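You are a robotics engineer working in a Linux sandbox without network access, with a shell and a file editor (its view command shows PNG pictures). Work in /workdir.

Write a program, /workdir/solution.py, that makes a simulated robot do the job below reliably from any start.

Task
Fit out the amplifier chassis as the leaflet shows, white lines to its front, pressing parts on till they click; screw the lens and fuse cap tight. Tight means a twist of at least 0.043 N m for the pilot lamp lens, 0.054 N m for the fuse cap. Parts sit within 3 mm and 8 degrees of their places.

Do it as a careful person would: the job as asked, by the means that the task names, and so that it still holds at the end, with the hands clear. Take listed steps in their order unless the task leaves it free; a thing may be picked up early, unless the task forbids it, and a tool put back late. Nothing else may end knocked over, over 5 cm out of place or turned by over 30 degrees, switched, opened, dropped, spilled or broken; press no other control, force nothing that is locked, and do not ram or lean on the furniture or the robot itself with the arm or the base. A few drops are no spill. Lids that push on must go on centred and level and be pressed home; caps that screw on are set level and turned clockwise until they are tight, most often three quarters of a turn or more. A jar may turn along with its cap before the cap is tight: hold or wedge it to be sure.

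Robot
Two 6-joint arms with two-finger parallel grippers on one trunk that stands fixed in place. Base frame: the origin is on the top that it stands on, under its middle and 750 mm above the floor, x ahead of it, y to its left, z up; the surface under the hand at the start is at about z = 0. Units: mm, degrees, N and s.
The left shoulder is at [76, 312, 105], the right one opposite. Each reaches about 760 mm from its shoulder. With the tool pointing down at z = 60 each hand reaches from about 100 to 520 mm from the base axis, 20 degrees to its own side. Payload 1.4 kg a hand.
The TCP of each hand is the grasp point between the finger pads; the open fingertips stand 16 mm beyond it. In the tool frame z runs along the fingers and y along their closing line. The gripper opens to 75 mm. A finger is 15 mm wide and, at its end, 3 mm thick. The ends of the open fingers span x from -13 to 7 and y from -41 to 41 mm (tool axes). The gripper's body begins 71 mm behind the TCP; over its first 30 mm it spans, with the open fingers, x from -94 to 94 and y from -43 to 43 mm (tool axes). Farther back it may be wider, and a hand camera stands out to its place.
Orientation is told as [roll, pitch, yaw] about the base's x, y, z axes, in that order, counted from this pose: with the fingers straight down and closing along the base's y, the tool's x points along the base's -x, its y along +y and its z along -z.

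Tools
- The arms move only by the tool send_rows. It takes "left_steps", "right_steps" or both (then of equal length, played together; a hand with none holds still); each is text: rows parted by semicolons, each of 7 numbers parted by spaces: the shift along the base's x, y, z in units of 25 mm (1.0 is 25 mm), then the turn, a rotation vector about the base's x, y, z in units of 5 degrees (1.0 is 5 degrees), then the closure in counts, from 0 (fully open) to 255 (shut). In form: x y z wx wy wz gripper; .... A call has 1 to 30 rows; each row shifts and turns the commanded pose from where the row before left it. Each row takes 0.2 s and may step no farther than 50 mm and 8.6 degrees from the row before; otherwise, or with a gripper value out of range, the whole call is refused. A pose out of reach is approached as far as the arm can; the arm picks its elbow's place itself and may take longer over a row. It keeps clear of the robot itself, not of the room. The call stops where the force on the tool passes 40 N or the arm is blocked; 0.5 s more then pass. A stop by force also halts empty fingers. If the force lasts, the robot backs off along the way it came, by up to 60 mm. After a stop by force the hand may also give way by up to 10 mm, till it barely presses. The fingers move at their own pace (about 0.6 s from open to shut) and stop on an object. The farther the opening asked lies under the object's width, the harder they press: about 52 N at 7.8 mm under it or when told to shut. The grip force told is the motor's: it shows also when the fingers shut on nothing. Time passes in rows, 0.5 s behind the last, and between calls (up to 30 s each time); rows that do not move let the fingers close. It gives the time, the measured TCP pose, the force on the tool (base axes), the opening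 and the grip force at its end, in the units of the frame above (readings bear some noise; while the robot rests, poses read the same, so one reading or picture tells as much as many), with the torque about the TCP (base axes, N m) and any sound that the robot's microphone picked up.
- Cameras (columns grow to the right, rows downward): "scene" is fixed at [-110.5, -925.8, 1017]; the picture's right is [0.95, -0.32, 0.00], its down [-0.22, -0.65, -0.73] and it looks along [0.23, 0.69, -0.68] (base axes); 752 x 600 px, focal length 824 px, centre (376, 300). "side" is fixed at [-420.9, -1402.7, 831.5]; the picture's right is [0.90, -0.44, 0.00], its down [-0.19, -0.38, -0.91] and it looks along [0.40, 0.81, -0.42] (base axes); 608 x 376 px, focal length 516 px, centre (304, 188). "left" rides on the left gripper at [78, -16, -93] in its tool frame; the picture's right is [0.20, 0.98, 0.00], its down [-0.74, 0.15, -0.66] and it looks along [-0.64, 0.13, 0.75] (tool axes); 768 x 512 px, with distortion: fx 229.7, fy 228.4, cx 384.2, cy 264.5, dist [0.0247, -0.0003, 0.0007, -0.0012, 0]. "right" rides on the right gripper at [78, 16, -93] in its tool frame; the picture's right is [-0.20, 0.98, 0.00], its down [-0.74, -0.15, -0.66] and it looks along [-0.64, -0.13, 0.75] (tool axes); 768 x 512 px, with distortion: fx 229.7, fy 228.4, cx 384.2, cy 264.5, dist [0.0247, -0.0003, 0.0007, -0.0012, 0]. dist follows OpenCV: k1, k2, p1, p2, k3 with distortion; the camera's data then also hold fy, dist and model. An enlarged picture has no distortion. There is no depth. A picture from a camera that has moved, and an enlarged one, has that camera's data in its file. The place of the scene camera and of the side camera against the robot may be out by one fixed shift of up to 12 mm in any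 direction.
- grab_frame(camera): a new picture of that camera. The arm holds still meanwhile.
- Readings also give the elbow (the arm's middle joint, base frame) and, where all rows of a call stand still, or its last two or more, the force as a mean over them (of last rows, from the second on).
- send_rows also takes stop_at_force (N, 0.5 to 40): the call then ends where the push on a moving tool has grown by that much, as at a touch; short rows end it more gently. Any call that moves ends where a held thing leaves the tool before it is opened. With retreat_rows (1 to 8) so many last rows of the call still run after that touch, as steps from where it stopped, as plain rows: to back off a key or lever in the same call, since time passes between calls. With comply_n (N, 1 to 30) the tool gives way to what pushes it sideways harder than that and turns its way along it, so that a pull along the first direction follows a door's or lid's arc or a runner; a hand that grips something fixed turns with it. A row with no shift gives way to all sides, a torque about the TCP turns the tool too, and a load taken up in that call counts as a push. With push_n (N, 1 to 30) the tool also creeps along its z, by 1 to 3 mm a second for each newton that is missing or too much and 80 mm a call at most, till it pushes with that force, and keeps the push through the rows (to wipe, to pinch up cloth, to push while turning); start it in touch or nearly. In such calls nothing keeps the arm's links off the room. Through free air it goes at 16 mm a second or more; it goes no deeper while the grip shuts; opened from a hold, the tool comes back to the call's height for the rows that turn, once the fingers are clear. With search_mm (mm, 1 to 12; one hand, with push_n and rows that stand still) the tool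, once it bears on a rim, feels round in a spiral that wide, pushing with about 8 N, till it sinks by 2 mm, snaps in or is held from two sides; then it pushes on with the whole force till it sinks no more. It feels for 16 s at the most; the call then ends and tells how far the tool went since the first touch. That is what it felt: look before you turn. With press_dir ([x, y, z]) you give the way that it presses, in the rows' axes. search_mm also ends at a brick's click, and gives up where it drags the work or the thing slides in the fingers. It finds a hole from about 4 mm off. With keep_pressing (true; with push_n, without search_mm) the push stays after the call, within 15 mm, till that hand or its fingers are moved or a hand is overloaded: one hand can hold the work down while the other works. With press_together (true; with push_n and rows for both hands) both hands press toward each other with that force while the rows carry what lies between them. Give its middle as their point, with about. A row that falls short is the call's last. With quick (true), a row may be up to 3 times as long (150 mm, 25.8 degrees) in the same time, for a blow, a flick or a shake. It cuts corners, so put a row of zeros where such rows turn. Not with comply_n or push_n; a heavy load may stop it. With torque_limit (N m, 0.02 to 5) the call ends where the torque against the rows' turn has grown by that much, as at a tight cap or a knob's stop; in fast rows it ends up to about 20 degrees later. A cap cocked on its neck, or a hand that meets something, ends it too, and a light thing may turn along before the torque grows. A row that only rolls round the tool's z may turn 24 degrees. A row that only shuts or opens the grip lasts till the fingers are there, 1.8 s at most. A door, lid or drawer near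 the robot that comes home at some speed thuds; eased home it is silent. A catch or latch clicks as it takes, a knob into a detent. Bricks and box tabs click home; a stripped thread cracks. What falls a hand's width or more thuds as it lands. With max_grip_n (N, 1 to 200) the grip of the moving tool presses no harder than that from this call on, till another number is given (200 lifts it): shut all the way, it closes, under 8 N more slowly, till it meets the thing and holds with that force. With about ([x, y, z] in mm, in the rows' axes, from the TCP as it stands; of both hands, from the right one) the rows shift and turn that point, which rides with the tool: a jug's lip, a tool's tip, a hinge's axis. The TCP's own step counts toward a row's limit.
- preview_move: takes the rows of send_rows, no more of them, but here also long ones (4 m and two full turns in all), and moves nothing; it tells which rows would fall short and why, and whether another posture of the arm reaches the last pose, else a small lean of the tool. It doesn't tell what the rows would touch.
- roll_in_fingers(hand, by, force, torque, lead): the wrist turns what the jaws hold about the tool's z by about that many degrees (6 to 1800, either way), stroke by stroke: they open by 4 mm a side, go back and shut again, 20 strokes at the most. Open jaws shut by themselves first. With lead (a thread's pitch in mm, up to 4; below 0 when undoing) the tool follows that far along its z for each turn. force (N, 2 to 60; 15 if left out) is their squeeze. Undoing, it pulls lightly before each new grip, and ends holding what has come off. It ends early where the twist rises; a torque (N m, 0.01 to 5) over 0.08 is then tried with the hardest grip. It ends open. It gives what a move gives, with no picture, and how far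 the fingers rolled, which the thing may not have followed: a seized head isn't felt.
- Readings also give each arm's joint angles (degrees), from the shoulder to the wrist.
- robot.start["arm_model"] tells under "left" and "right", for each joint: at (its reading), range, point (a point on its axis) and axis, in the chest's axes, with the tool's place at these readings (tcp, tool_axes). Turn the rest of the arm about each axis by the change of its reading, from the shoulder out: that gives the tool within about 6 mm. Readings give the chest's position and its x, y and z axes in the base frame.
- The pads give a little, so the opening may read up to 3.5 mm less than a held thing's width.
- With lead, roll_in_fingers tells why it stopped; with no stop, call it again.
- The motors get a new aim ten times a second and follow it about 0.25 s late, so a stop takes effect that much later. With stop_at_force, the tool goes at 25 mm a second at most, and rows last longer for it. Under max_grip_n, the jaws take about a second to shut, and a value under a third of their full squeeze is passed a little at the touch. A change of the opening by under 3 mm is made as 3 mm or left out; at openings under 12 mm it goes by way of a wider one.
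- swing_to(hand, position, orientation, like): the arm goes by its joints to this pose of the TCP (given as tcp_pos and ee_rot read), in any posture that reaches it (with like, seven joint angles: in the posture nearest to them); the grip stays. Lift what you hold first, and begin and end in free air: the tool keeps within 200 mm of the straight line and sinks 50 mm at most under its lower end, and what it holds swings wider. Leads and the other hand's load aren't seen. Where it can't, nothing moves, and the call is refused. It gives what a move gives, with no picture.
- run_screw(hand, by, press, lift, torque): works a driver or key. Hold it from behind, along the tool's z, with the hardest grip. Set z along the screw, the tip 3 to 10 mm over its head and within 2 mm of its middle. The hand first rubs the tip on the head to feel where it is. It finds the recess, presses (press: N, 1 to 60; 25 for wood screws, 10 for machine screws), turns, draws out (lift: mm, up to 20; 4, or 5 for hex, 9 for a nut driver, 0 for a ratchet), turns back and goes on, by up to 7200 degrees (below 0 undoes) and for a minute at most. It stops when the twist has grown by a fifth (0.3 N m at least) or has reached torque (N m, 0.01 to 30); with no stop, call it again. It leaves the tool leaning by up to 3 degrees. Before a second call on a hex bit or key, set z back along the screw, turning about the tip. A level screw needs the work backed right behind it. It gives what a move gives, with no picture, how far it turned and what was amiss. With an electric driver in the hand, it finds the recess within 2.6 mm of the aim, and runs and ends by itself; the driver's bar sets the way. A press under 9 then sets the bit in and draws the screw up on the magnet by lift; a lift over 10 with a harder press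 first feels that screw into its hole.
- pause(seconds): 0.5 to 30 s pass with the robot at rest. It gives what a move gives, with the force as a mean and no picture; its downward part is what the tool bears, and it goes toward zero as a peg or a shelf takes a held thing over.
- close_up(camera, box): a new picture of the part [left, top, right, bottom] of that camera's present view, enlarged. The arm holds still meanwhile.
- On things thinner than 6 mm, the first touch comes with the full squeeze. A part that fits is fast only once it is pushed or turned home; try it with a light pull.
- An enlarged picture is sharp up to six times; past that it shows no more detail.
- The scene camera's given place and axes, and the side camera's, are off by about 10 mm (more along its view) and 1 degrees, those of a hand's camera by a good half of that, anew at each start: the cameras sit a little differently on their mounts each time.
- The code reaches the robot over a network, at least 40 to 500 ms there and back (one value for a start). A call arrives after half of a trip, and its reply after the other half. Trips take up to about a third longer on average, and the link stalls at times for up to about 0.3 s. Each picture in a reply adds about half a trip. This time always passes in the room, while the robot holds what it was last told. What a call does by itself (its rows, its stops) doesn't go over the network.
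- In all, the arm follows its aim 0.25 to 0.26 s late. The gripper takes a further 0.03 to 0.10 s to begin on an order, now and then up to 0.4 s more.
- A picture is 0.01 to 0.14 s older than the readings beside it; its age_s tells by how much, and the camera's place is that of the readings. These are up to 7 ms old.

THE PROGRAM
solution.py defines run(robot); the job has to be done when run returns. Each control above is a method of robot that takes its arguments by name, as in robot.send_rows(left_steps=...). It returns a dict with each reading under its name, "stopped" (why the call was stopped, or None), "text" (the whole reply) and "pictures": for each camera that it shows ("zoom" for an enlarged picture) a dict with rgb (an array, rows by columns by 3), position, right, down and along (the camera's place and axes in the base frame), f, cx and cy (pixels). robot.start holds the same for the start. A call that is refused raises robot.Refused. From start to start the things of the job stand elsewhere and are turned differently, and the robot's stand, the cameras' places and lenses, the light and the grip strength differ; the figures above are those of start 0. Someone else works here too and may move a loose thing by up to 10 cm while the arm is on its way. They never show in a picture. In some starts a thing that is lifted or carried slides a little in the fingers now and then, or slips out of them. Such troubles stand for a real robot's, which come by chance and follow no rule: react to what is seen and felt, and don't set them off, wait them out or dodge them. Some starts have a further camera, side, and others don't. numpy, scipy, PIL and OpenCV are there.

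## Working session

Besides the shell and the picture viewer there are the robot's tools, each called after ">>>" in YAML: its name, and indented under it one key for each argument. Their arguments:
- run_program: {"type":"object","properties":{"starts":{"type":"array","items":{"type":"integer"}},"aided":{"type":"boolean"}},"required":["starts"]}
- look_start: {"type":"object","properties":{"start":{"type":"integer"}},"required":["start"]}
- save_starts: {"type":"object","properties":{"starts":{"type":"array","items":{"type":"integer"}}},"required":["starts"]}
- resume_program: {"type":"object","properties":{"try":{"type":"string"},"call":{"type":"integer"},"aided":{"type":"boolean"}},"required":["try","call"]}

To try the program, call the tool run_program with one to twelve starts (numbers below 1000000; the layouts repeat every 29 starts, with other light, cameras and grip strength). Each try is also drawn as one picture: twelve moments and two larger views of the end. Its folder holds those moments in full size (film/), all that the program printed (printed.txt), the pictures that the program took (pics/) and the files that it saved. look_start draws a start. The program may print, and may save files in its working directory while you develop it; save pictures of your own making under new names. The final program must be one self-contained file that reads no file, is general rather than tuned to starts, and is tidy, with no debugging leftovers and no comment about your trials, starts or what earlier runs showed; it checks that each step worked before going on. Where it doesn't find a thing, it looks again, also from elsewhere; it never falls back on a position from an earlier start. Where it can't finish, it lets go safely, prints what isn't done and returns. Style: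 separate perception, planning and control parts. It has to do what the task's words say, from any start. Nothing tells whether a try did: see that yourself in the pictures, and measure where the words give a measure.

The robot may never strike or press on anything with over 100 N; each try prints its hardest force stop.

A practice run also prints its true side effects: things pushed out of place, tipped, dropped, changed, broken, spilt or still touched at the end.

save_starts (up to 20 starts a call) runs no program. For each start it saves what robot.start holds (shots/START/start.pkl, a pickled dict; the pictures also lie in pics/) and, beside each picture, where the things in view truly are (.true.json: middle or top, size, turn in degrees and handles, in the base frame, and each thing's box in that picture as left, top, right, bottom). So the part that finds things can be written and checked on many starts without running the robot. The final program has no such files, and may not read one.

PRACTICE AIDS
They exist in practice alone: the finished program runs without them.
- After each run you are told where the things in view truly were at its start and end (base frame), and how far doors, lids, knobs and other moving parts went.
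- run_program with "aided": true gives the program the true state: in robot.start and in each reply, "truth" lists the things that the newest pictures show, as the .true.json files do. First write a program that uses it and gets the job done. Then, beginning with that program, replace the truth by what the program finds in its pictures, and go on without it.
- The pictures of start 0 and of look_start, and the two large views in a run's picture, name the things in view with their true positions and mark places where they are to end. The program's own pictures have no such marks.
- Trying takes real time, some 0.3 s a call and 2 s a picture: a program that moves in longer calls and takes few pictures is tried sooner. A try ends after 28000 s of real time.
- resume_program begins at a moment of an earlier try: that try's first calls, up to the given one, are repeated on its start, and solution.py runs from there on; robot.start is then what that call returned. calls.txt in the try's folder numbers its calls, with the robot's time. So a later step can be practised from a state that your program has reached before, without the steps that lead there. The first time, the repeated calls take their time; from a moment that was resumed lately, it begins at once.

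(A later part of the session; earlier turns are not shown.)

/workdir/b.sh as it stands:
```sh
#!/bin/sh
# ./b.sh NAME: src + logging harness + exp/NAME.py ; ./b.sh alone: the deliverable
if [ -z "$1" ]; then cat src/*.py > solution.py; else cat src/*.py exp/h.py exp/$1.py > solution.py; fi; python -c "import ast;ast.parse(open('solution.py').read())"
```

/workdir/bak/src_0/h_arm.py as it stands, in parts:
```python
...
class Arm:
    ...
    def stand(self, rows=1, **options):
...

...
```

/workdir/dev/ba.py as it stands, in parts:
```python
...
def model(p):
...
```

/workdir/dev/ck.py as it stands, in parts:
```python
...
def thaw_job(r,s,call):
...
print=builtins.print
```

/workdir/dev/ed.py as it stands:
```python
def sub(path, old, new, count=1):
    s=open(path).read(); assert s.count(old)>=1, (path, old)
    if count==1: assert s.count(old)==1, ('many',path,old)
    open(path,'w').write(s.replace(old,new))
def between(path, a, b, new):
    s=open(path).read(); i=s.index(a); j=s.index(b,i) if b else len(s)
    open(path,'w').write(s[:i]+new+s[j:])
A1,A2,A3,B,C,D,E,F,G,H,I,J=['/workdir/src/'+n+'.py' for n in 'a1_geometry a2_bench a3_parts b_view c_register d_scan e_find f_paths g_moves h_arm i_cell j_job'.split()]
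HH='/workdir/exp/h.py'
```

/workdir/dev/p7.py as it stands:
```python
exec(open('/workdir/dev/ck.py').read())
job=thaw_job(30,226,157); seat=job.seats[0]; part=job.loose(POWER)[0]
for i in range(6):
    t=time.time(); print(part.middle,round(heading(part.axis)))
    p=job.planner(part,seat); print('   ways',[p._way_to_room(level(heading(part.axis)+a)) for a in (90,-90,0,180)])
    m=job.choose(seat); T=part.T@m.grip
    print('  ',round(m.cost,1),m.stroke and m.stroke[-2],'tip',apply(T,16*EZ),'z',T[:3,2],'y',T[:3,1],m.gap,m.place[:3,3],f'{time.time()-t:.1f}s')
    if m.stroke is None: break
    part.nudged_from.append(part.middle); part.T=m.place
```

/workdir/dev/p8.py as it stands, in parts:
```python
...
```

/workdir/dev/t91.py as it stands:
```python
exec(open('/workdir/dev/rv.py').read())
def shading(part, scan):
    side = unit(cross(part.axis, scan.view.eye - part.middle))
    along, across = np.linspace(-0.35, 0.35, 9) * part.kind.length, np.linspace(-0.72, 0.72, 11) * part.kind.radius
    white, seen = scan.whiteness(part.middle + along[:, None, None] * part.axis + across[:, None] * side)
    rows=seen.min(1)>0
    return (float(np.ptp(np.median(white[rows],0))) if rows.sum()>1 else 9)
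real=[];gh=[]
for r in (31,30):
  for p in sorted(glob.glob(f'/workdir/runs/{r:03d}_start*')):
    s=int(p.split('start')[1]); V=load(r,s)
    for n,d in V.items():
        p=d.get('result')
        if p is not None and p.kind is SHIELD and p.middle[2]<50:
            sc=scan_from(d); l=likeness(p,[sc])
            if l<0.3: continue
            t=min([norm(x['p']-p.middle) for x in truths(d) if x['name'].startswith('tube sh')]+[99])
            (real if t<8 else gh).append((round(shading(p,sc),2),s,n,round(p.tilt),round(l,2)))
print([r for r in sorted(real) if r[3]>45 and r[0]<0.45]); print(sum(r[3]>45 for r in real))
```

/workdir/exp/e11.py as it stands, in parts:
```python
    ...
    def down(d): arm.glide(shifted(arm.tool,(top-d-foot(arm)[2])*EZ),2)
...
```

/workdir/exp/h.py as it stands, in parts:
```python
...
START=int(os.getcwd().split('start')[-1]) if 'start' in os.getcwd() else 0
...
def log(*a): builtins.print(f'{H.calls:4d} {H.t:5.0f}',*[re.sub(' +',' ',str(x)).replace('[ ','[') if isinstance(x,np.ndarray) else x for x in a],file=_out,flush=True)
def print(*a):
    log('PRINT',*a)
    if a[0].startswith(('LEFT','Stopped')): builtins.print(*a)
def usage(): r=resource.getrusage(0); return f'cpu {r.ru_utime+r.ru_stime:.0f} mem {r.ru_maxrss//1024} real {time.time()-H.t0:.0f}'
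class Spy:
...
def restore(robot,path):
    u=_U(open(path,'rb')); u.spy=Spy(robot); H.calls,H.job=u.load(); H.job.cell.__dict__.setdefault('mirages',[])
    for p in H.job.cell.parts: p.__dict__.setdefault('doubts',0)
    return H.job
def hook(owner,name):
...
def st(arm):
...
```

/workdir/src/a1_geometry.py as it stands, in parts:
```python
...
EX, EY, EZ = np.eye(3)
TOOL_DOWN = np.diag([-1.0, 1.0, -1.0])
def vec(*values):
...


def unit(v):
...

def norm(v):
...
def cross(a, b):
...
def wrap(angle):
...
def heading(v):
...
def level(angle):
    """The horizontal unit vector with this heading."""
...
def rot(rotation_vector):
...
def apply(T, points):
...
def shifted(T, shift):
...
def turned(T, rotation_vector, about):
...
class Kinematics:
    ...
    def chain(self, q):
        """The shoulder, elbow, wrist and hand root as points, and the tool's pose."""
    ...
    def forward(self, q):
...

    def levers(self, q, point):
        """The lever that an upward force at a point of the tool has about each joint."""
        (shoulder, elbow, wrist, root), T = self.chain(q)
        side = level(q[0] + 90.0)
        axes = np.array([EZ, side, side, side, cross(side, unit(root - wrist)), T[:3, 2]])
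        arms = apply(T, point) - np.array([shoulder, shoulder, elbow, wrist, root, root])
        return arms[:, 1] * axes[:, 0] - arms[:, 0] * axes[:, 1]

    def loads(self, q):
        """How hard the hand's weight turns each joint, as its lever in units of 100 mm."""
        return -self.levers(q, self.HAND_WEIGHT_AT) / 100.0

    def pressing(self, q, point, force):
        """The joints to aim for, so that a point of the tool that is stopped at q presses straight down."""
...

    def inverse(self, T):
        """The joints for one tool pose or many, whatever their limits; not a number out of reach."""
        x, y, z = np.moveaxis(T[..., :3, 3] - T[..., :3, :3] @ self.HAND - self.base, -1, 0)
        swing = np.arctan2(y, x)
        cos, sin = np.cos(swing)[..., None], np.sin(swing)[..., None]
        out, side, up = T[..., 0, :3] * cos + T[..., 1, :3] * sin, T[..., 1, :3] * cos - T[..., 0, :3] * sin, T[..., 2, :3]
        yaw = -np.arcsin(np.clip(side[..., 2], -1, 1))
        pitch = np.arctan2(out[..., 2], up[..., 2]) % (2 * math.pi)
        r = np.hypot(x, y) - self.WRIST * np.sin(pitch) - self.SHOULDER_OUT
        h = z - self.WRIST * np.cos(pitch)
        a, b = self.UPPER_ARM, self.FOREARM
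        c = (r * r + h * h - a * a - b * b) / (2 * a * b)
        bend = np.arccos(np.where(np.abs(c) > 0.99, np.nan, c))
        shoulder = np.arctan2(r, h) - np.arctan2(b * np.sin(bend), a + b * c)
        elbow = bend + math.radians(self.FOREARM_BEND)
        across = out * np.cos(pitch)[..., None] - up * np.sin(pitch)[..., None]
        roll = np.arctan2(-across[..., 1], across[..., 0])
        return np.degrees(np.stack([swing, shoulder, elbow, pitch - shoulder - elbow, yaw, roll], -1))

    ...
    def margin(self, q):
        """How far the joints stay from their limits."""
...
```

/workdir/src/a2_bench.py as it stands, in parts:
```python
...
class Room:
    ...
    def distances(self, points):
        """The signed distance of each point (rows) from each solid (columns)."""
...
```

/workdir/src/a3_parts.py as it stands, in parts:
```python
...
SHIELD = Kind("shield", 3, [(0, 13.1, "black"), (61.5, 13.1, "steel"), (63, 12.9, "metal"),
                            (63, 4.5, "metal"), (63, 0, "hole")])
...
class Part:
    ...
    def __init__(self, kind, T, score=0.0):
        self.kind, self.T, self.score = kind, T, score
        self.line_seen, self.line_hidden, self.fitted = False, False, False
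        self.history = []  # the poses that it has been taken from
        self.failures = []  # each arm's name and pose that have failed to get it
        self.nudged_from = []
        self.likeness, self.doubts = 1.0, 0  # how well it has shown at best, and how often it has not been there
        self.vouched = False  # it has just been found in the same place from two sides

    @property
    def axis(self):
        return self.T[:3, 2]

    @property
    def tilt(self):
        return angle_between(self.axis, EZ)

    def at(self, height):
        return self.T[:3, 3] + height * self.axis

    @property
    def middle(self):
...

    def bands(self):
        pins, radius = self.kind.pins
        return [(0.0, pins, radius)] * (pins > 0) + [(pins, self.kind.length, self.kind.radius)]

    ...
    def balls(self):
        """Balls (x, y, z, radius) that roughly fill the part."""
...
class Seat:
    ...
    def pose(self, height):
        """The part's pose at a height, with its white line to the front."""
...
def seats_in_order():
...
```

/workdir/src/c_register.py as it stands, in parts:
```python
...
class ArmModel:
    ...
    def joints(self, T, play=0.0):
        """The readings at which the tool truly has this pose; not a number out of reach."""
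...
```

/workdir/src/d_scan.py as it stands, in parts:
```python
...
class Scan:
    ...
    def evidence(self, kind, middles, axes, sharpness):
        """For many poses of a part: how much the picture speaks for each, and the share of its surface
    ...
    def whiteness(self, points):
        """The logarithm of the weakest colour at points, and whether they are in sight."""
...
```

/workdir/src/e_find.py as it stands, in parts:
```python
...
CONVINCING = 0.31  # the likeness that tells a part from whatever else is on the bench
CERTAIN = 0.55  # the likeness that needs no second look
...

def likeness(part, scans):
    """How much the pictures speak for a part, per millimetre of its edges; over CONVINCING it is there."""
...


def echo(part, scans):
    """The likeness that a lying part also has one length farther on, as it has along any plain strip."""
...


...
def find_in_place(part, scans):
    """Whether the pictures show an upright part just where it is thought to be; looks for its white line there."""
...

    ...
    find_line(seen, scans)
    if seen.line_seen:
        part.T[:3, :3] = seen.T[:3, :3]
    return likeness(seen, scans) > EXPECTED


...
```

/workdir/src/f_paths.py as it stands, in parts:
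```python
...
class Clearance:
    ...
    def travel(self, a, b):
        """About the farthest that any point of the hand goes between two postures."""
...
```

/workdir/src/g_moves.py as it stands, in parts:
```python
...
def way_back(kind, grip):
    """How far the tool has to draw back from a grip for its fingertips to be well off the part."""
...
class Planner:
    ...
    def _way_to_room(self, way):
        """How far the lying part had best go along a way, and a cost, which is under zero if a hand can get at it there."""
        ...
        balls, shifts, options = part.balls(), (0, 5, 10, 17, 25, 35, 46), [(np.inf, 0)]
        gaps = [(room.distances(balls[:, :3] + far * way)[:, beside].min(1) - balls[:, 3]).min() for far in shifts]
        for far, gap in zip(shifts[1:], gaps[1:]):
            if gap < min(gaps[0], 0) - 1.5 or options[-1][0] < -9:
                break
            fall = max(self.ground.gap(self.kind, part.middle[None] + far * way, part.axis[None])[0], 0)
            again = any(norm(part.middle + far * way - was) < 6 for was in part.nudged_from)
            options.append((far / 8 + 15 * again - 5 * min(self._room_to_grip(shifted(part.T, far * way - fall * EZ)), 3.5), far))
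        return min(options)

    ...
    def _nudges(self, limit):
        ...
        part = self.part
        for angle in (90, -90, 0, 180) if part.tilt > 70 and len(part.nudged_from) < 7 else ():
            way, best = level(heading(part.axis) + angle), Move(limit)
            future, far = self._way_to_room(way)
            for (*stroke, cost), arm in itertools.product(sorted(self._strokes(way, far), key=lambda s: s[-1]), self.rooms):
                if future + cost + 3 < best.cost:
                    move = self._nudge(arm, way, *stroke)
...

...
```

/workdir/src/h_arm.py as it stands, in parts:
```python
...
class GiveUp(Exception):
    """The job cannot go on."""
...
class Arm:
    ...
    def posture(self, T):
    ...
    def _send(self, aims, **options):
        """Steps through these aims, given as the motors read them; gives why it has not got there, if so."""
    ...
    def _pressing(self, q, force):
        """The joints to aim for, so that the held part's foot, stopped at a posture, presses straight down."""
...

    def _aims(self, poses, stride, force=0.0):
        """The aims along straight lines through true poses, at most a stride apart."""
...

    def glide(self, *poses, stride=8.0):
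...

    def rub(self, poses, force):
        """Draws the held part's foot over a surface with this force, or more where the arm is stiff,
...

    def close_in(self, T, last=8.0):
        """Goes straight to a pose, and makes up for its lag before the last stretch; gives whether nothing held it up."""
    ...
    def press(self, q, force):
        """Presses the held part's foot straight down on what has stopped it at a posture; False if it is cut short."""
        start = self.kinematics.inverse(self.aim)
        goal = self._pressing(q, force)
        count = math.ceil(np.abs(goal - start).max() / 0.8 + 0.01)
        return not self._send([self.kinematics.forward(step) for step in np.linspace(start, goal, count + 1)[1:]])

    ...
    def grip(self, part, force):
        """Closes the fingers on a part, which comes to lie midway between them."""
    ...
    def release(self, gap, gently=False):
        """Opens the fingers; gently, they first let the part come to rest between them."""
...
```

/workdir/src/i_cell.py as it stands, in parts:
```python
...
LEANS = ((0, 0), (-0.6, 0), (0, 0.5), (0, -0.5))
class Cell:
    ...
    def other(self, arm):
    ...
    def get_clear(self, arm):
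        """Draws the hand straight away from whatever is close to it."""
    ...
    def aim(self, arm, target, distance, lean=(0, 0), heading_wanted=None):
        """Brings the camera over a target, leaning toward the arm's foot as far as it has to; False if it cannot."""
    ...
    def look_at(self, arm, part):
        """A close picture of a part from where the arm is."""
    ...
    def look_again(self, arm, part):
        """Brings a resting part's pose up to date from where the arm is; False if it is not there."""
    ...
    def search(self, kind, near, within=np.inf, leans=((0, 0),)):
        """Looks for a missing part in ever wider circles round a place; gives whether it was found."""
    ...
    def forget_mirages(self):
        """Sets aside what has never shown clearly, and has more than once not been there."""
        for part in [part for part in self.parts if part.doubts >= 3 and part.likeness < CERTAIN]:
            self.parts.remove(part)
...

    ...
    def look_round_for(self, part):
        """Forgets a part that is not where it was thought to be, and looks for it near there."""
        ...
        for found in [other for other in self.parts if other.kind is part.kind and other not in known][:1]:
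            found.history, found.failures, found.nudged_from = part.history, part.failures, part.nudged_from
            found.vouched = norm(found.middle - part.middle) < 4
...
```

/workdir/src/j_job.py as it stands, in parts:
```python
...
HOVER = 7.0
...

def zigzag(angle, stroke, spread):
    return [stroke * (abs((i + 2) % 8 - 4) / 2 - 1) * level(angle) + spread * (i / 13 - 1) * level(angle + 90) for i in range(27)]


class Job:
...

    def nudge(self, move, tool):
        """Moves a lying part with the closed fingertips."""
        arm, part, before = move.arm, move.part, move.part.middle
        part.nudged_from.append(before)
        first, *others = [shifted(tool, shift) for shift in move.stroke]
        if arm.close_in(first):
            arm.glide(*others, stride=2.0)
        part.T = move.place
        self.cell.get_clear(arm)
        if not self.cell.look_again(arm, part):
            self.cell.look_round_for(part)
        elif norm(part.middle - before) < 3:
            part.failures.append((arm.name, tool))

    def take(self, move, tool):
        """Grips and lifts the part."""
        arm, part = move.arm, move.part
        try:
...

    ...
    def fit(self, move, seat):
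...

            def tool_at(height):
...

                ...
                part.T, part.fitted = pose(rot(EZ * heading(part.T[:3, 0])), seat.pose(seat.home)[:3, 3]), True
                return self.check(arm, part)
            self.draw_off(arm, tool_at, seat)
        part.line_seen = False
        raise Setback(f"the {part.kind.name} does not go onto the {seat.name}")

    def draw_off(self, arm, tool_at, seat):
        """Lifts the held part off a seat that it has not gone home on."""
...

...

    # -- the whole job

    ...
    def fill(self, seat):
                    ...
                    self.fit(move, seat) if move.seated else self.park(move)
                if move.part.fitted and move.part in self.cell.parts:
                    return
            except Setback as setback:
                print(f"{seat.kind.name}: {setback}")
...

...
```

```bash
cd /workdir; cat > /tmp/e1.py <<'EOF'
exec(open('/workdir/dev/ed.py').read())
# --- flat ghosts
between(E,'def likeness(part, scans):','def echo(','''def shading(part, scan):
    """How much the brightness varies across a lying part; zero if that is not in sight."""
    side = unit(cross(part.axis, scan.view.eye - part.middle))
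    along, across = np.linspace(-0.35, 0.35, 9) * part.kind.length, np.linspace(-0.72, 0.72, 11) * part.kind.radius
    white, seen = scan.whiteness(part.middle + along[:, None, None] * part.axis + across[:, None] * side)
    rows = white[seen.min(1) > 0]
    return np.ptp(np.median(rows, 0)) if len(rows) > 1 else 0.0


def likeness(part, scans):
    """How much the pictures speak for a part, per millimetre of its edges; over CONVINCING it is there.

    A lying shield differs from a strip of paper or of bare table mainly by its shading."""
    total, _, length = np.sum([scan.evidence(part.kind, part.middle[None], part.axis[None], 1) for scan in scans], 0)
    flat = part.kind is SHIELD and part.tilt > 60 and 0 < max(shading(part, scan) for scan in scans) < 0.2
    return float(total[0] / (length[0] + 25)) - 0.35 * flat


''')
# --- nudges
sub(A3,'        self.nudged_from = []\n','        self.nudges = []  # from where and which way it has been nudged\n')
sub(A3,'''    def bands(self):''','''    @property
    def blocked_ways(self):
        return [way for start, way in self.nudges if norm(start - self.middle) < 4]

    def bands(self):''')
sub(G,'''        gaps = [(room.distances(balls[:, :3] + far * way)[:, beside].min(1) - balls[:, 3]).min() for far in shifts]
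        for far, gap in zip(shifts[1:], gaps[1:]):
            if gap < min(gaps[0], 0) - 1.5 or options[-1][0] < -9:''','''        gaps = [(room.distances(balls[:, :3] + far * way)[:, beside] - balls[:, 3:]).min(0) for far in shifts]
        for far, gap in zip(shifts[1:], gaps[1:]):
            if np.any(gap < np.minimum(gaps[0], 0) - 1.5) or options[-1][0] < -9:''')
sub(G,'''again = any(norm(part.middle + far * way - was) < 6 for was in part.nudged_from)
''','''again = any(norm(part.middle + far * way - start) < 6 for start, _ in part.nudges)
''')
sub(G,'len(part.nudged_from) < 7','len(part.nudges) < 7')
sub(G,'''            future, far = self._way_to_room(way)
''','''            future, far = self._way_to_room(way)
            future += sum(6 + 8 * (way @ blocked > 0.8) for blocked in part.blocked_ways)
''')
between(J,'    def nudge(self, move, tool):','    def take(','''    def nudge(self, move, tool):
        """Moves a lying part with the closed fingertips."""
        arm, part, before = move.arm, move.part, move.part.T
        part.nudges.append((part.middle, unit(move.place[:3, 3] - before[:3, 3])))
        first, *others = [shifted(tool, shift) for shift in move.stroke]
        if arm.close_in(first):
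            arm.glide(*others, stride=2.0)
        part.T = move.place
        self.cell.get_clear(arm)
        if not self.cell.look_again(arm, part):
            part.T = before
            if not self.cell.look_again(arm, part):
                self.cell.look_round_for(part)
        if part.blocked_ways:
            part.failures.append((arm.name, tool))

''')
sub(I,'''        """Sets aside what has never shown clearly, and has more than once not been there."""
        for part in [part for part in self.parts if part.doubts >= 3 and part.likeness < CERTAIN]:''','''        """Sets aside what has more than once not been there; the sooner if it has never shown clearly."""
        for part in [part for part in self.parts if part.doubts >= (3 if part.likeness < CERTAIN else 4)]:''')
sub(I,'found.history, found.failures, found.nudged_from = part.history, part.failures, part.nudged_from','found.history, found.failures, found.nudges = part.history, part.failures, part.nudges')
# --- pressing close to the arm's foot
between(A1,'    def levers(self, q, point):','    def loads(','''    def levers(self, q, point, way=EZ):
        """The lever that a force along a way, at a point of the tool, has about each joint."""
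        (shoulder, elbow, wrist, root), T = self.chain(q)
        side = level(q[0] + 90.0)
        axes = np.array([EZ, side, side, side, cross(side, unit(root - wrist)), T[:3, 2]])
        arms = apply(T, point) - np.array([shoulder, shoulder, elbow, wrist, root, root])
        return np.cross(axes, arms) @ way

''')
sub(HH,"p.__dict__.setdefault('doubts',0)","p.__dict__.setdefault('doubts',0); p.__dict__.setdefault('nudges',[])")
EOF
python /tmp/e1.py; grep -n "levers\|pressing" src/*.py; cat > dev/t92.py <<'EOF'
exec(open('/workdir/dev/ck.py').read())
job=thaw_job(31,252,779); arm=job.cell.arms[0]; K=arm.kinematics
for seat in [job.seats[0]]+seats_in_order():
  for spin in (0,90,180,270):
    T=pose(rot(EZ*spin)@TOOL_DOWN,seat.place+vec(0,0,seat.home+22)); q=arm.model.joints(T)
    if K.margin(q)<5: continue
    pt=vec(0,0,22); out=level(q[0]); F=K.forward(q)
    r=[apply(K.forward(q-np.degrees(35*K.levers(q,pt,EZ-a*out)/1000/K.STIFFNESS)),pt)-apply(F,pt) for a in (0,0.1,0.2,0.3)]
    print(seat.name,spin,round(norm((apply(F,pt)-K.base)[:2])),[(round(x@out),round(x[2])) for x in r])
EOF
timeout 100 python dev/t92.py
```

```text
src/a1_geometry.py:165:    def levers(self, q, point, way=EZ):
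src/a1_geometry.py:175:        return -self.levers(q, self.HAND_WEIGHT_AT) / 100.0
src/a1_geometry.py:177:    def pressing(self, q, point, force):
src/a1_geometry.py:179:        return q - np.degrees(force * self.levers(q, point) / 1000.0 / self.STIFFNESS)
src/h_arm.py:131:    def _pressing(self, q, force):
src/h_arm.py:133:        return np.clip(self.kinematics.pressing(q, self.held[:3, 3], force), self.kinematics.low + 1, self.kinematics.high - 1)
src/h_arm.py:139:            A, B = aims[-1], self.kinematics.forward(self._pressing(q, force) if force else q)
src/h_arm.py:152:        give = max(forward(q)[2, 3] - forward(self._pressing(q, 1.0))[2, 3], 0.7)
src/h_arm.py:153:        self._send_all(self._aims(poses, 9.0, force * max(1, 2 / give)) + [forward(self._pressing(q, max(5, 7 / give)))])
src/h_arm.py:184:        goal = self._pressing(q, force)
shaft 3 0 147 [(-1, -32), (28, -31), (57, -28), (85, -21)]
first power socket 0 256 [(-6, -48), (23, -49), (53, -46), (82, -41)]
first power socket 90 260 [(-41, -49), (-12, -50), (19, -48), (49, -42)]
first power socket 270 254 [(-49, -49), (-20, -50), (11, -47), (41, -42)]
second power socket 0 254 [(-6, -48), (23, -48), (52, -46), (82, -40)]
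second power socket 90 257 [(-52, -49), (-22, -50), (8, -48), (38, -43)]
second power socket 270 250 [(-38, -48), (-8, -49), (22, -46), (52, -40)]
rectifier socket 0 267 [(-10, -51), (20, -51), (49, -49), (79, -43)]
rectifier socket 90 269 [(-65, -52), (-35, -53), (-5, -51), (25, -46)]
rectifier socket 270 263 [(-30, -50), (0, -51), (30, -48), (60, -43)]
capacitor socket 0 224 [(-10, -42), (19, -43), (48, -40), (78, -34)]
capacitor socket 90 226 [(-69, -45), (-39, -46), (-10, -44), (20, -38)]
capacitor socket 270 220 [(-21, -42), (8, -42), (38, -39), (68, -33)]
preamp socket 1 0 210 [(-5, -40), (25, -40), (54, -37), (83, -31)]
preamp socket 1 90 214 [(-31, -41), (-1, -42), (29, -39), (59, -33)]
preamp socket 1 270 208 [(-53, -42), (-23, -43), (7, -40), (36, -34)]
preamp socket 2 0 199 [(-3, -38), (26, -38), (56, -35), (85, -29)]
preamp socket 2 90 203 [(-40, -40), (-10, -41), (20, -38), (50, -32)]
preamp socket 2 270 196 [(-39, -40), (-10, -40), (20, -37), (50, -31)]
preamp socket 3 0 203 [(-5, -39), (25, -39), (54, -35), (83, -29)]
preamp socket 3 90 205 [(-52, -42), (-22, -42), (8, -39), (37, -33)]
preamp socket 3 270 199 [(-29, -39), (0, -39), (30, -37), (60, -30)]
preamp tube 1 0 210 [(-5, -40), (24, -40), (54, -37), (83, -31)]
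preamp tube 1 90 214 [(-31, -41), (-1, -42), (29, -39), (59, -33)]
preamp tube 1 270 208 [(-53, -42), (-23, -43), (7, -40), (36, -34)]
preamp tube 2 0 199 [(-3, -38), (26, -38), (55, -35), (85, -28)]
preamp tube 2 90 203 [(-40, -40), (-10, -41), (20, -38), (50, -32)]
preamp tube 2 270 196 [(-39, -40), (-10, -40), (20, -37), (50, -31)]
preamp tube 3 0 203 [(-5, -39), (25, -39), (54, -35), (83, -29)]
preamp tube 3 90 205 [(-52, -42), (-22, -42), (8, -39), (37, -33)]
preamp tube 3 270 199 [(-29, -39), (0, -39), (30, -36), (60, -30)]
fuse holder 0 304 [(-35, -59), (-5, -61), (24, -59), (54, -54)]
fuse holder 180 298 [(-73, -57), (-43, -59), (-13, -58), (17, -53)]
fuse holder 270 299 [(-15, -57), (15, -58), (44, -57), (73, -52)]
pilot lamp 0 247 [(-26, -47), (4, -48), (34, -45), (63, -40)]
pilot lamp 180 242 [(-73, -47), (-44, -49), (-14, -46), (16, -41)]
pilot lamp 270 243 [(-13, -45), (16, -46), (46, -43), (75, -37)]
fuse holder 0 304 [(-33, -60), (-3, -61), (26, -60), (56, -55)]
fuse holder 180 298 [(-71, -58), (-41, -60), (-11, -59), (18, -54)]
fuse holder 270 299 [(-12, -58), (16, -59), (45, -58), (75, -53)]
shaft 1 0 158 [(-3, -33), (26, -33), (55, -29), (84, -23)]
shaft 1 90 162 [(-21, -34), (8, -34), (38, -31), (67, -24)]
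shaft 3 0 147 [(-1, -32), (28, -31), (57, -28), (85, -21)]
shaft 4 0 165 [(-7, -34), (22, -34), (51, -30), (80, -24)]
shaft 4 270 160 [(-15, -34), (14, -34), (43, -30), (72, -24)]
shaft 5 0 195 [(-15, -38), (15, -38), (44, -35), (74, -29)]
shaft 5 270 190 [(-13, -37), (16, -37), (46, -34), (75, -27)]
```

```bash
cd /workdir; cat > /tmp/e2.py <<'EOF'
exec(open('/workdir/dev/ed.py').read())
between(A1,'    def pressing(self, q, point, force):','    def inverse(','''    def pressing(self, q, point, force, outward=0.0):
        """The joints to aim for, so that a point of the tool that is stopped at q presses down, and outward by a share of that."""
        return q - np.degrees(force * self.levers(q, point, EZ - outward * level(q[0])) / 1000.0 / self.STIFFNESS)

''')
between(H,'    def _pressing(self, q, force):','    def _aims(','''    def _pressing(self, q, force, outward=0.0):
        """The joints to aim for, so that the held part's foot, stopped at a posture, presses down."""
        kinematics = self.kinematics
        return np.clip(kinematics.pressing(q, self.held[:3, 3], force, outward), kinematics.low + 1, kinematics.high - 1)

''')
sub(H,'''        """Presses the held part's foot straight down on what has stopped it at a posture; False if it is cut short."""
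        start = self.kinematics.inverse(self.aim)
        goal = self._pressing(q, force)
''','''        """Presses the held part's foot down on what has stopped it at a posture; False if it is cut short.

        Close to its own stand the arm also presses a little outward, since it may not aim into the stand."""
        start = self.kinematics.inverse(self.aim)
        goal = self._pressing(q, force, 0.1 * (norm((self.part.middle - self.foot)[:2]) < 175))
''')
EOF
python /tmp/e2.py; grep -n "nudged_from" -r src dev/*.py exp | cut -c1-120; cat dev/fake.py | head -60; cat exp/x1.py
```

```text
dev/p5.py:25:            p.nudged_from+=[p.middle]*(m.stroke is not None); p.T=m.place
dev/p7.py:9:    part.nudged_from.append(part.middle); part.T=m.place
dev/p8.py:11:    part.nudged_from.append(part.middle); part.T=m.place
import sys
ARGS=sys.argv[1:]; sys.argv=['x']
exec(open('/workdir/dev/p1.py').read().split("if __name__")[0])
import traceback
class Fake:
    class Refused(Exception): pass
    def __init__(s,st):
        s.start=st; s.t=0; s.calls=0; s.pics=0
        s.cmd={n:pose_from_reading(st[n+'_tcp_pos'],st[n+'_ee_rot']) for n in('left','right')}; s.at=dict(s.cmd); s.gap={n:75.0 for n in s.cmd}; s.turn=0; s.worst=(99,''); s.snapped=set()
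    def reply(s,stopped=None,text=''):
        r={'stopped':stopped,'text':text}; s.calls+=1
        for n,T in s.at.items():
            r[n+'_tcp_pos']=T[:3,3]; r[n+'_ee_rot']=Rotation.from_matrix(T[:3,:3]@TOOL_DOWN.T).as_euler('xyz',degrees=True); r[n+'_finger_gap']=s.gap[n]; r[n+'_joint angles']=[0]*7
        return r
    def pause(s,seconds): s.t+=seconds; return s.reply()
    def send_rows(s,left_steps=None,right_steps=None,torque_limit=None,max_grip_n=None):
        n='left' if left_steps else 'right'; arm=next(a for a in s.job.cell.arms if a.name==n); text=''; s.t+=0.6
        rows=[vec(*r.split()) for r in (left_steps or right_steps).split(';')]; assert len(rows)<=30
        for r in rows:
            if not np.isfinite(r).all(): raise ValueError('nan row')
            if norm(r[:3])>2 or norm(r[3:6])*5>8.6: print('   REFUSED',r); raise s.Refused('row too long')
        for r in rows:
            s.t+=0.2; C=s.cmd[n]=pose(rot(r[3:6]*5)@s.cmd[n][:3,:3],s.cmd[n][:3,3]+25*r[:3]); q=arm.kinematics.inverse(C)
            if np.isnan(q).any(): print('   NAN pose',n,C[:3,3],arm.q); continue
            want=75*(1-r[6]/255)
            if want>s.gap[n] or r[6]<255: s.gap[n]=want
            elif not arm.part: s.gap[n]=s.move.gap if s.move else 0
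            pressing=False
            if arm.part:
                seat=s.job.seats[0]
                if getattr(s,'pressing',None) is not None:
                    pressing=True; text='heard: snap'; s.snapped.add(arm.part); continue
                P=Part(arm.part.kind,arm.model.tool(q,arm.play)@arm.held)
                if arm.part in s.snapped: continue
                g=P.T[2,3]-seat.home-0.8 if norm((P.T[:3,3]-seat.place)[:2])<9 else s.job.cell.ground.gap(P.kind,P.middle[None],P.axis[None])[0]+0.0
                if g<0 and (g>-16 or norm((P.T[:3,3]-seat.place)[:2])<9): C=shifted(C,-g*EZ)
                if torque_limit:
                    s.turn-=r[5]*5
                    if s.turn>1100: s.cmd[n]=s.at[n]; return s.reply('the torque grew')
            if arm.kinematics.margin(q)<-0.5: print('   LIMIT',n,q)
            s.at[n]=C
            if s.watch:
                cl=Clearance(arm.model,Room(s.job.cell.things(arm,arm.part or s.move and s.move.part)+s.job.cell.other(arm).solids()),s.gap[n]); q=arm.kinematics.inverse(C); c=cl.of_arm(q)
                if c<s.worst[0]:
                    (sh,el,wr,ro),T=arm.model.chain(q); P=np.concatenate([apply(T,cl.balls[:,:3]),np.linspace(el,wr,7),[(wr+ro)/2]]); d=cl.room.distances(P)-np.r_[cl.balls[:,3],[38]*8][:,None]; i,k=np.unravel_index(d.argmin(),d.shape)
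                    s.worst=(round(c,1),s.job.seats[0].name,[f.name for f in traceback.extract_stack()[-6:-2]],round(d.min(),1),cl.balls[i].round() if i<len(cl.balls) else i-len(cl.balls),cl.room.solids[k].T[:3,3].round(),cl.room.solids[k].half.round(),q.round())
        return s.reply(None,text)
def go(S):
    fa,parts=setup_truth(S); st=pickle.load(open(f'/workdir/shots/{S}/start.pkl','rb')); R=Fake(st); job=R.job=Job(R); R.watch=False; R.move=None
    rnd=np.random.default_rng(S); g=globals()
    def survey(cell,arm):
        arm.model.x=fa[cell.arms.index(arm)].model.x; cell.parts=parts; cell.unseen[arm.name]=[]; cell.rest(arm); R.watch=arm.name=='right'
    Cell.survey=survey
    def look(cell,arm,part): R.pics+=2
    Cell.look_at=look; Cell.look_in_hand=lambda c,a:look(c,a,None)
    Cell.search=lambda *a,**k: print('   search') or False
    def again(part,scan,ground,others):
        if part.kind.line and not part.line_seen and part.tilt<30 and rnd.random()<0.5:
            part.T=part.T@pose(rot(EZ*rnd.normal(0,30))); part.line_seen=True
        return True
SUBSETS=[[0,1,2],[4,5,7,8],[10,11,12],[13,14,15,16]]
```

```bash
cd /workdir; sed -i 's/p.nudged_from+=\[p.middle\]\*(m.stroke is not None)/p.nudges+=[(p.middle,EX)]*(m.stroke is not None)/' dev/p5.py; sed -i 's/part.nudged_from.append(part.middle)/part.nudges.append((part.middle,EX))/' dev/p7.py dev/p8.py; cat dev/t88.py; echo; cat dev/t89.py; timeout 300 python dev/fake.py 2 | tail -5
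```

```text
exec(open('/workdir/dev/rv.py').read())
L=pickle.load(open('/tmp/lines.pkl','rb')); rows=[]
for r,s,n,name,T,true,d in L:
    kind=KN[name]; p=Part(kind,T.copy()); scan=scan_from(d); v=scan.view
    find_line(p,[scan]); way=unit(v.eye-p.at(20 if kind.length>30 else 18))
    held=norm(apply(inv(v.tool),p.middle)[:2])<14 and abs(apply(inv(v.tool),p.middle)[2])<50 and v.gap<2*kind.radius+1
    rows.append((r,s,n,name,held,p.line_seen,wrap(heading(p.T[:3,0])-true),wrap(true-heading(way)),math.degrees(math.asin(way[2])),wrap(heading(p.T[:3,0])-heading(way)),wrap(heading(T[:3,0])-true)))
pickle.dump(rows,open('/tmp/rows.pkl','wb'))

import pickle,numpy as np
rows=pickle.load(open('/tmp/rows.pkl','rb'))
for name in('power tube','rectifier','capacitor'):
  for held in(0,1):
    print(name,'held' if held else 'free')
    for a,b in((0,20),(20,40),(40,55),(55,70),(70,80),(80,90),(90,110),(110,181)):
        R=[r for r in rows if r[3]==name and r[4]==held and a<=abs(r[7])<b]; S=[r for r in R if r[5]]
        if R:
            e=np.array([r[6]*np.sign(r[7]) for r in S] or [0]); print(f'   az {a}-{b} n{len(R)} seen{len(S)} mean{e.mean():.1f} sd{e.std():.1f} worst',np.round(sorted(e,key=lambda x:-abs(x))[:4]).astype(int))
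for name in('black knob','red knob'):
  for held in(0,1):
    R=[r for r in rows if r[3]==name and r[4]==held]; e=np.array([r[6] for r in R if r[5]]); print(name,held,len(R),len(e),f'sd{e.std():.1f}',np.round(sorted(e,key=lambda x:-abs(x))[:10]).astype(int))
layout 2 t 1039 calls 569 pics 168 cpu 83
```

```bash
cd /workdir; ls -la /tmp/lines.pkl /tmp/rows.pkl; cat dev/t87.py; timeout 50 python dev/t89.py; for f in runs/03[01]_start*/log.txt runs/029_start*/log.txt; do grep inplace $f | grep -o "dl[-0-9]*" ; done | sort | uniq -c | sort -k1 -n -r | head -30; for f in runs/03[01]_start*/log.txt; do grep inplace $f | grep "?" ; done | wc -l
```

```text
-rw-r--r-- 1 agent agent 138467627 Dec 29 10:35 /tmp/lines.pkl
-rw-r--r-- 1 agent agent     79046 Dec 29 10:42 /tmp/rows.pkl
exec(open('/workdir/dev/rv.py').read())
import glob
out=[]
for path in sorted(glob.glob('/workdir/runs/0[23][0-9]_start*/views.pkl')):
    r,s=int(path.split('/')[-2][:3]),int(path.split('/')[-2].split('start')[1])
    if r<27 or r==28: continue
    V=load(r,s)
    for n,d in V.items():
        p=d.get('result')
        if p is None or not p.kind.line or p.tilt>25: continue
        ts=[t for t in truths(d) if t['name'].startswith(NAMES[p.kind]) and norm(t['p']-p.middle)<6 and t['tilt']<25]
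        if not ts: continue
        d=dict(d,truth=[]); out.append((r,s,n,p.kind.name,p.T,ts[0]['yaw']-90,d))
pickle.dump(out,open('/tmp/lines.pkl','wb')); print(len(out))
power tube free
   az 0-20 n80 seen80 mean0.2 sd0.6 worst [3 2 1 1]
   az 20-40 n69 seen69 mean0.4 sd0.6 worst [2 2 2 2]
   az 40-55 n38 seen22 mean0.9 sd0.9 worst [2 2 2 2]
   az 55-70 n26 seen0 mean0.0 sd0.0 worst [0]
   az 70-80 n9 seen0 mean0.0 sd0.0 worst [0]
   az 80-90 n4 seen0 mean0.0 sd0.0 worst [0]
   az 90-110 n9 seen0 mean0.0 sd0.0 worst [0]
   az 110-181 n39 seen0 mean0.0 sd0.0 worst [0]
power tube held
   az 0-20 n42 seen42 mean0.3 sd0.9 worst [3 2 2 2]
   az 20-40 n33 seen28 mean0.4 sd0.8 worst [2 2 2 1]
   az 40-55 n19 seen12 mean0.2 sd0.7 worst [ 2  1 -1  1]
   az 55-70 n10 seen0 mean0.0 sd0.0 worst [0]
   az 70-80 n3 seen0 mean0.0 sd0.0 worst [0]
   az 80-90 n3 seen0 mean0.0 sd0.0 worst [0]
   az 90-110 n11 seen0 mean0.0 sd0.0 worst [0]
   az 110-181 n7 seen0 mean0.0 sd0.0 worst [0]
rectifier free
   az 0-20 n37 seen37 mean0.3 sd0.6 worst [2 1 1 1]
   az 20-40 n44 seen43 mean0.6 sd0.8 worst [3 2 2 2]
   az 40-55 n20 seen14 mean0.8 sd0.5 worst [1 1 1 1]
   az 55-70 n12 seen0 mean0.0 sd0.0 worst [0]
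   az 70-80 n7 seen0 mean0.0 sd0.0 worst [0]
   az 80-90 n5 seen0 mean0.0 sd0.0 worst [0]
   az 90-110 n9 seen0 mean0.0 sd0.0 worst [0]
   az 110-181 n23 seen0 mean0.0 sd0.0 worst [0]
rectifier held
   az 0-20 n18 seen18 mean0.3 sd0.5 worst [2 1 1 1]
   az 20-40 n19 seen16 mean0.7 sd1.1 worst [2 2 2 2]
   az 40-55 n13 seen5 mean-0.6 sd0.5 worst [-1 -1 -1  0]
   az 55-70 n5 seen0 mean0.0 sd0.0 worst [0]
   az 70-80 n4 seen0 mean0.0 sd0.0 worst [0]
   az 80-90 n7 seen0 mean0.0 sd0.0 worst [0]
   az 90-110 n9 seen0 mean0.0 sd0.0 worst [0]
   az 110-181 n3 seen0 mean0.0 sd0.0 worst [0]
capacitor free
   az 0-20 n7 seen7 mean0.4 sd1.2 worst [ 2  2 -1  1]
   az 20-40 n77 seen77 mean0.4 sd1.1 worst [ 4  2  2 -2]
   az 40-55 n5 seen4 mean1.4 sd0.5 worst [2 2 1 1]
   az 55-70 n3 seen0 mean0.0 sd0.0 worst [0]
   az 70-80 n4 seen0 mean0.0 sd0.0 worst [0]
   az 80-90 n9 seen0 mean0.0 sd0.0 worst [0]
   az 90-110 n4 seen0 mean0.0 sd0.0 worst [0]
   az 110-181 n16 seen0 mean0.0 sd0.0 worst [0]
capacitor held
   az 0-20 n4 seen2 mean-0.1 sd1.2 worst [-1  1]
   az 20-40 n55 seen52 mean1.2 sd1.1 worst [4 4 3 3]
   az 40-55 n3 seen0 mean0.0 sd0.0 worst [0]
   az 55-70 n5 seen0 mean0.0 sd0.0 worst [0]
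   az 70-80 n2 seen0 mean0.0 sd0.0 worst [0]
   az 80-90 n7 seen0 mean0.0 sd0.0 worst [0]
   az 90-110 n6 seen0 mean0.0 sd0.0 worst [0]
   az 110-181 n6 seen0 mean0.0 sd0.0 worst [0]
black knob 0 220 220 sd0.7 [-3 -2 -2  2 -2  2 -2 -2 -2 -2]
black knob 1 150 148 sd1.2 [ 4 -4 -4  3  3 -3 -3  2 -2  2]
red knob 0 84 80 sd0.6 [-2 -2 -1  1 -1 -1 -1 -1  1 -1]
red knob 1 46 46 sd1.3 [-4 -3 -3  3 -2 -2  2  2  2 -1]
     61 dl1
     52 dl-0
     44 dl0
     43 dl-1
     23 dl-2
     15 dl2
      5 dl-3
      1 dl3
      1 dl-4
      1 dl-12
      1 dl-11
0
```

```bash
cd /workdir; python - <<'EOF'
import glob,re,numpy as np,collections
D=collections.defaultdict(list)
for f in sorted(glob.glob('runs/03[01]_start*/log.txt')+glob.glob('runs/029_start*/log.txt')):
    for l in open(f):
        m=re.search(r'inplace.*like \S+ (\w+) .* l(-?\d+)(\??) \|.*dl(-?\d+)',l)
        if m:
            t=(int(m[2])-int(m[4]))%360-180; D[m[1]].append(t)
            if abs(t)>4: print(f,l.strip()[:150])
for k,v in D.items(): print(k,len(v),np.mean(v).round(1),np.std(v).round(1),sorted(v)[:3],sorted(v)[-3:])
EOF
```

```text
runs/031_start232/log.txt 906  1737   inplace #106 cam0.4 True like 0.75 black kno [-59. 117. 70.] t0.0 l174 | err [ 0. 0. -1.] t0 dl-0
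runs/031_start238/log.txt 275   519   inplace #43 cam0.2 True like 0.92 capacitor [-5. -4. 94.7] t0.0 l180 | err [ 0. -1. -0.3] t1 dl-11
power 69 -0.2 1.0 [-2, -2, -2] [2, 2, 2]
rectifier 33 -0.0 0.9 [-2, -2, -1] [1, 2, 2]
capacitor 33 0.7 2.4 [-3, -3, -2] [3, 3, 11]
red 32 0.6 1.6 [-3, -2, -1] [3, 4, 4]
black 80 -0.1 1.7 [-6, -3, -3] [3, 3, 4]
```

```bash
cd /workdir; awk '$1>=870 && $1<=906' runs/031_start232/log.txt | grep -v "head pan" | cut -c1-200
```

```text
 870  1670   taken foot[16. -342.7 31.4] t0.9 F[0.3 0.7 -0.1] Mz0.04 gap17.9 g52 aim[1. -0.2 2.9]
 873  1674   inhand #103 cam0.4  by [-0.9 0.3 -0.5] like 0.94 black kno [ -93.3 -245. 34.5] t0.8 l-90 | err [ 0.7 0. -0.5] t1 dl1
 874  1678     glide 1 foot[-95.4 -244.7 8.9] t0.3 F[0. 0.3 -1. ] Mz-0.02 gap17.9 g52 aim[0.3 -0.4 0.1]
 875  1679     glide 1 foot[-95. -244.5 8.6] t0.3 F[1.1 0.3 6.2] Mz-0.02 gap17.9 g52 aim[-0.1 -0.6 -3.6]
 876  1680     glide 1 foot[-95.4 -244.5 8.8] t0.3 F[0.2 -0.1 1.8] Mz-0.03 gap17.9 g52 aim[0.3 -0.6 -0.5]
 876  1680   touch_down None
 878  1683   release foot[-95.4 -244.5 8.8] t0.3 F[0.2 -0.1 1.8] Mz-0.03 gap17.9 g52 aim[0.3 -0.6 -0.5] moved [-0.1 0.5 -0.6]
 879  1684  TAKE left SEAT c7.7 [-95.3 -244.5 17.9] t0 lean0 h23 gap18 tool0>0 to [-59. 117. 61.] t0
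 884  1699   again #104 cam0.4 True moved 1.0 like 0.84 black kno [ -95.6 -245.5 17.8] t0.0 l-92 | err [ 0.4 -0.5 -0.2] t0 dl-2
 889  1706   grip moved [-0.1 -1. 0. ] foot[-95.6 -245.5 8.8] t0.0 F[-0.5 -1.2 0.4] Mz0.02 gap17.8 g52 aim[-0.2 0.5 0.4]
 890  1708   taken foot[-95.2 -245.8 33.7] t0.1 F[-0.2 0. -0.5] Mz-0.02 gap17.8 g52 aim[-0.5 -0.3 0.1]
 893  1715   inhand #105 cam0.1  by [-2. -2.2 1. ] like 0.77 black kno [-61.1 112.8 92.3] t0.3 l-172 | err [-0.1 0.8 0.3] t1 dl6
 897  1721     glide 1 foot[-57.9 116.1 73.2] t0.4 F[0.6 -1.3 8.3] Mz0.00 gap17.8 g52 aim[-1. 0.8 -8.2]
 898  1728     rub 1.5 foot[-59.9 117. 67.3] t1.2 F[-0.1 -0.1 0.4] Mz0.01 gap17.8 g52 aim[-2.7 0.1 -0.9]
 898  1728   slip_past True
 899  1729   press 12 foot[-59.9 117.1 62.8] t0.9 F[0.7 -0.1 7.4] Mz0.01 gap17.8 g52 aim[-5.2 0.1 -7.4] 
 900  1731   press 20 foot[-60. 117. 61.6] t0.4 F[-0.2 -0.6 19. ] Mz-0.04 gap17.8 g52 aim[-9.4 0.6 -18.3] 
 901  1732   press 28 foot[-60.9 117.5 58.4] t0.9 F[-2.1 -1.9 24.1] Mz-0.02 gap17.8 g52 aim[-13.2 1.1 -23.7] CLICK
 903  1735   release foot[-58.7 118.1 61.8] t0.5 F[-0.3 -1.6 0.3] Mz-0.01 gap17.8 g52 aim[-0.3 -0.9 -0.9] moved [0.3 -0.6 -0.5]
 906  1737   inplace #106 cam0.4 True like 0.75 black kno [-59. 117. 70.] t0.0 l174 | err [ 0. 0. -1.] t0 dl-0
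 906  1737 SEAT shaft 3 black knob cpu 148 mem 347 real 3621
 906  1737  TAKE right park c22.3 [70.3 -324.1 19. ] t0 lean12 h22 gap18 tool12>12 to [-95. -245. 9.] t0
```

```bash
cd /workdir; cat > /tmp/e3.py <<'EOF'
exec(open('/workdir/dev/ed.py').read())
sub(E,'''    if seen.line_seen:
        part.T[:3, :3] = seen.T[:3, :3]
''','''    if seen.line_seen:
        part.T[:3, :3], part.line_seen = seen.T[:3, :3], True
''')
sub(H,'''    def rub(self, poses, force):''','''    def pull(self, T):
        """Aims for a pose that the held part may keep the hand from; False if it is cut short."""
        return not self._send(self._aims([T], 4.0))

    def rub(self, poses, force):''')
sub(J,'''def zigzag(''','''def is_askew(part):
    """Whether a part's white line has been seen to point too far from the front."""
    return part.line_seen and abs(wrap(heading(part.T[:3, 0]) - 180)) > 7.5


def zigzag(''')
sub(J,'''                return self.check(arm, part)
            self.draw_off(arm, tool_at, seat)
''','''                self.check(arm, part)
                if not (is_askew(part) and self.take_back(move, tool)):
                    return
            self.draw_off(arm, tool_at, seat)
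''')
between(J,'    def draw_off(self, arm, tool_at, seat):','    # -- the whole job','''    def take_back(self, move, tool):
        """Grips a part again that has just been let go on its seat; gives whether it has."""
        arm, part = move.arm, move.part
        try:
            self.cell.travel(arm, arm.posture(tool @ pose(p=-way_back(part.kind, move.grip) * EZ)), move.opening)
            if arm.close_in(tool):
                self.grip(move)
        except Setback as setback:
            print(f"{part.kind.name}: {setback}")
        part.fitted = arm.part is None
        return not part.fitted

    def draw_off(self, arm, tool_at, seat):
        """Lifts the held part off a seat that it does not sit rightly on, pulling ever harder if it has to."""
        for pull in range(0, 49, 12):
            went = arm.pull(tool_at(seat.clear + HOVER + pull))
            if arm.part.T[2, 3] > seat.clear - 2:
                return
            if not went:
                break
        arm.glide(tool_at(arm.part.T[2, 3]))
        arm.release(arm.gap + 12)
        raise GiveUp(f"the {seat.kind.name} is stuck on the {seat.name}, but does not sit rightly")

    def check(self, arm, part):
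        """Sees that a part has stayed on its seat, and how it is turned; it counts as loose again if it is found elsewhere."""
        cell, there, part.line_seen = self.cell, False, False
        for lean in (None, *LEANS[1:]):
            if lean is None or cell.aim(arm, part.middle, 190, lean):
                there |= find_in_place(part, [cell.look_at(arm, part)])
                if there and (not part.kind.line or part.line_seen and not is_askew(part)):
                    return
        if not there:
            known, part.line_seen = list(cell.parts), False
            cell.look_round_for(part)
            if not any(other.kind is part.kind and norm(other.middle - part.middle) > 12 for other in cell.parts if other not in known):
                cell.parts = known

''')
sub(J,'''                if move.part.fitted and move.part in self.cell.parts:
                    return
''','''                if move.part.fitted and is_askew(move.part):
                    raise GiveUp(f"the white line of the {seat.kind.name} on the {seat.name} is not to the front")
                if move.part.fitted and move.part in self.cell.parts:
                    return
''')
EOF
python /tmp/e3.py; cat > exp/x5.py <<'EOF'
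SUBSETS=[[0,13],[3,14],[2,15,16]]
_done=set()
@hook(Job,'bring')
def _(old,job,move,height):
    T=old(job,move,height); seat=job.seats[0]
    if move.seated and seat.name not in _done:
        _done.add(seat.name); log('  SPOIL'); return turned(T,(11 if START%2 else -11)*EZ,seat.place)
    return T
@hook(Arm,'pull')
def _(old,arm,T): r=old(arm,T); log('  pull',r,st(arm)); return r
EOF
./b.sh x5; grep -n "check\|inplace\|find_in_place" dev/fake.py; timeout 300 python dev/fake.py 3 | tail -5
```

```text
61:    g['find_again']=again; g['find_in_place']=lambda *a:True; Job.is_caught=lambda j,a,t: CAUGHT(j,a,t) or True
   near (-1.6, 'second power socket', ['take', 'grip', 'grip', 'set_gap'], np.float64(-1.6), array([  3., -18., -11.,   4.]), array([166., 435.,  38.]), array([24., 40.,  2.]), array([ 54.,  42.,  71.,  52.,   4., -74.]))
layout 3 t 1124 calls 598 pics 232 cpu 88
```

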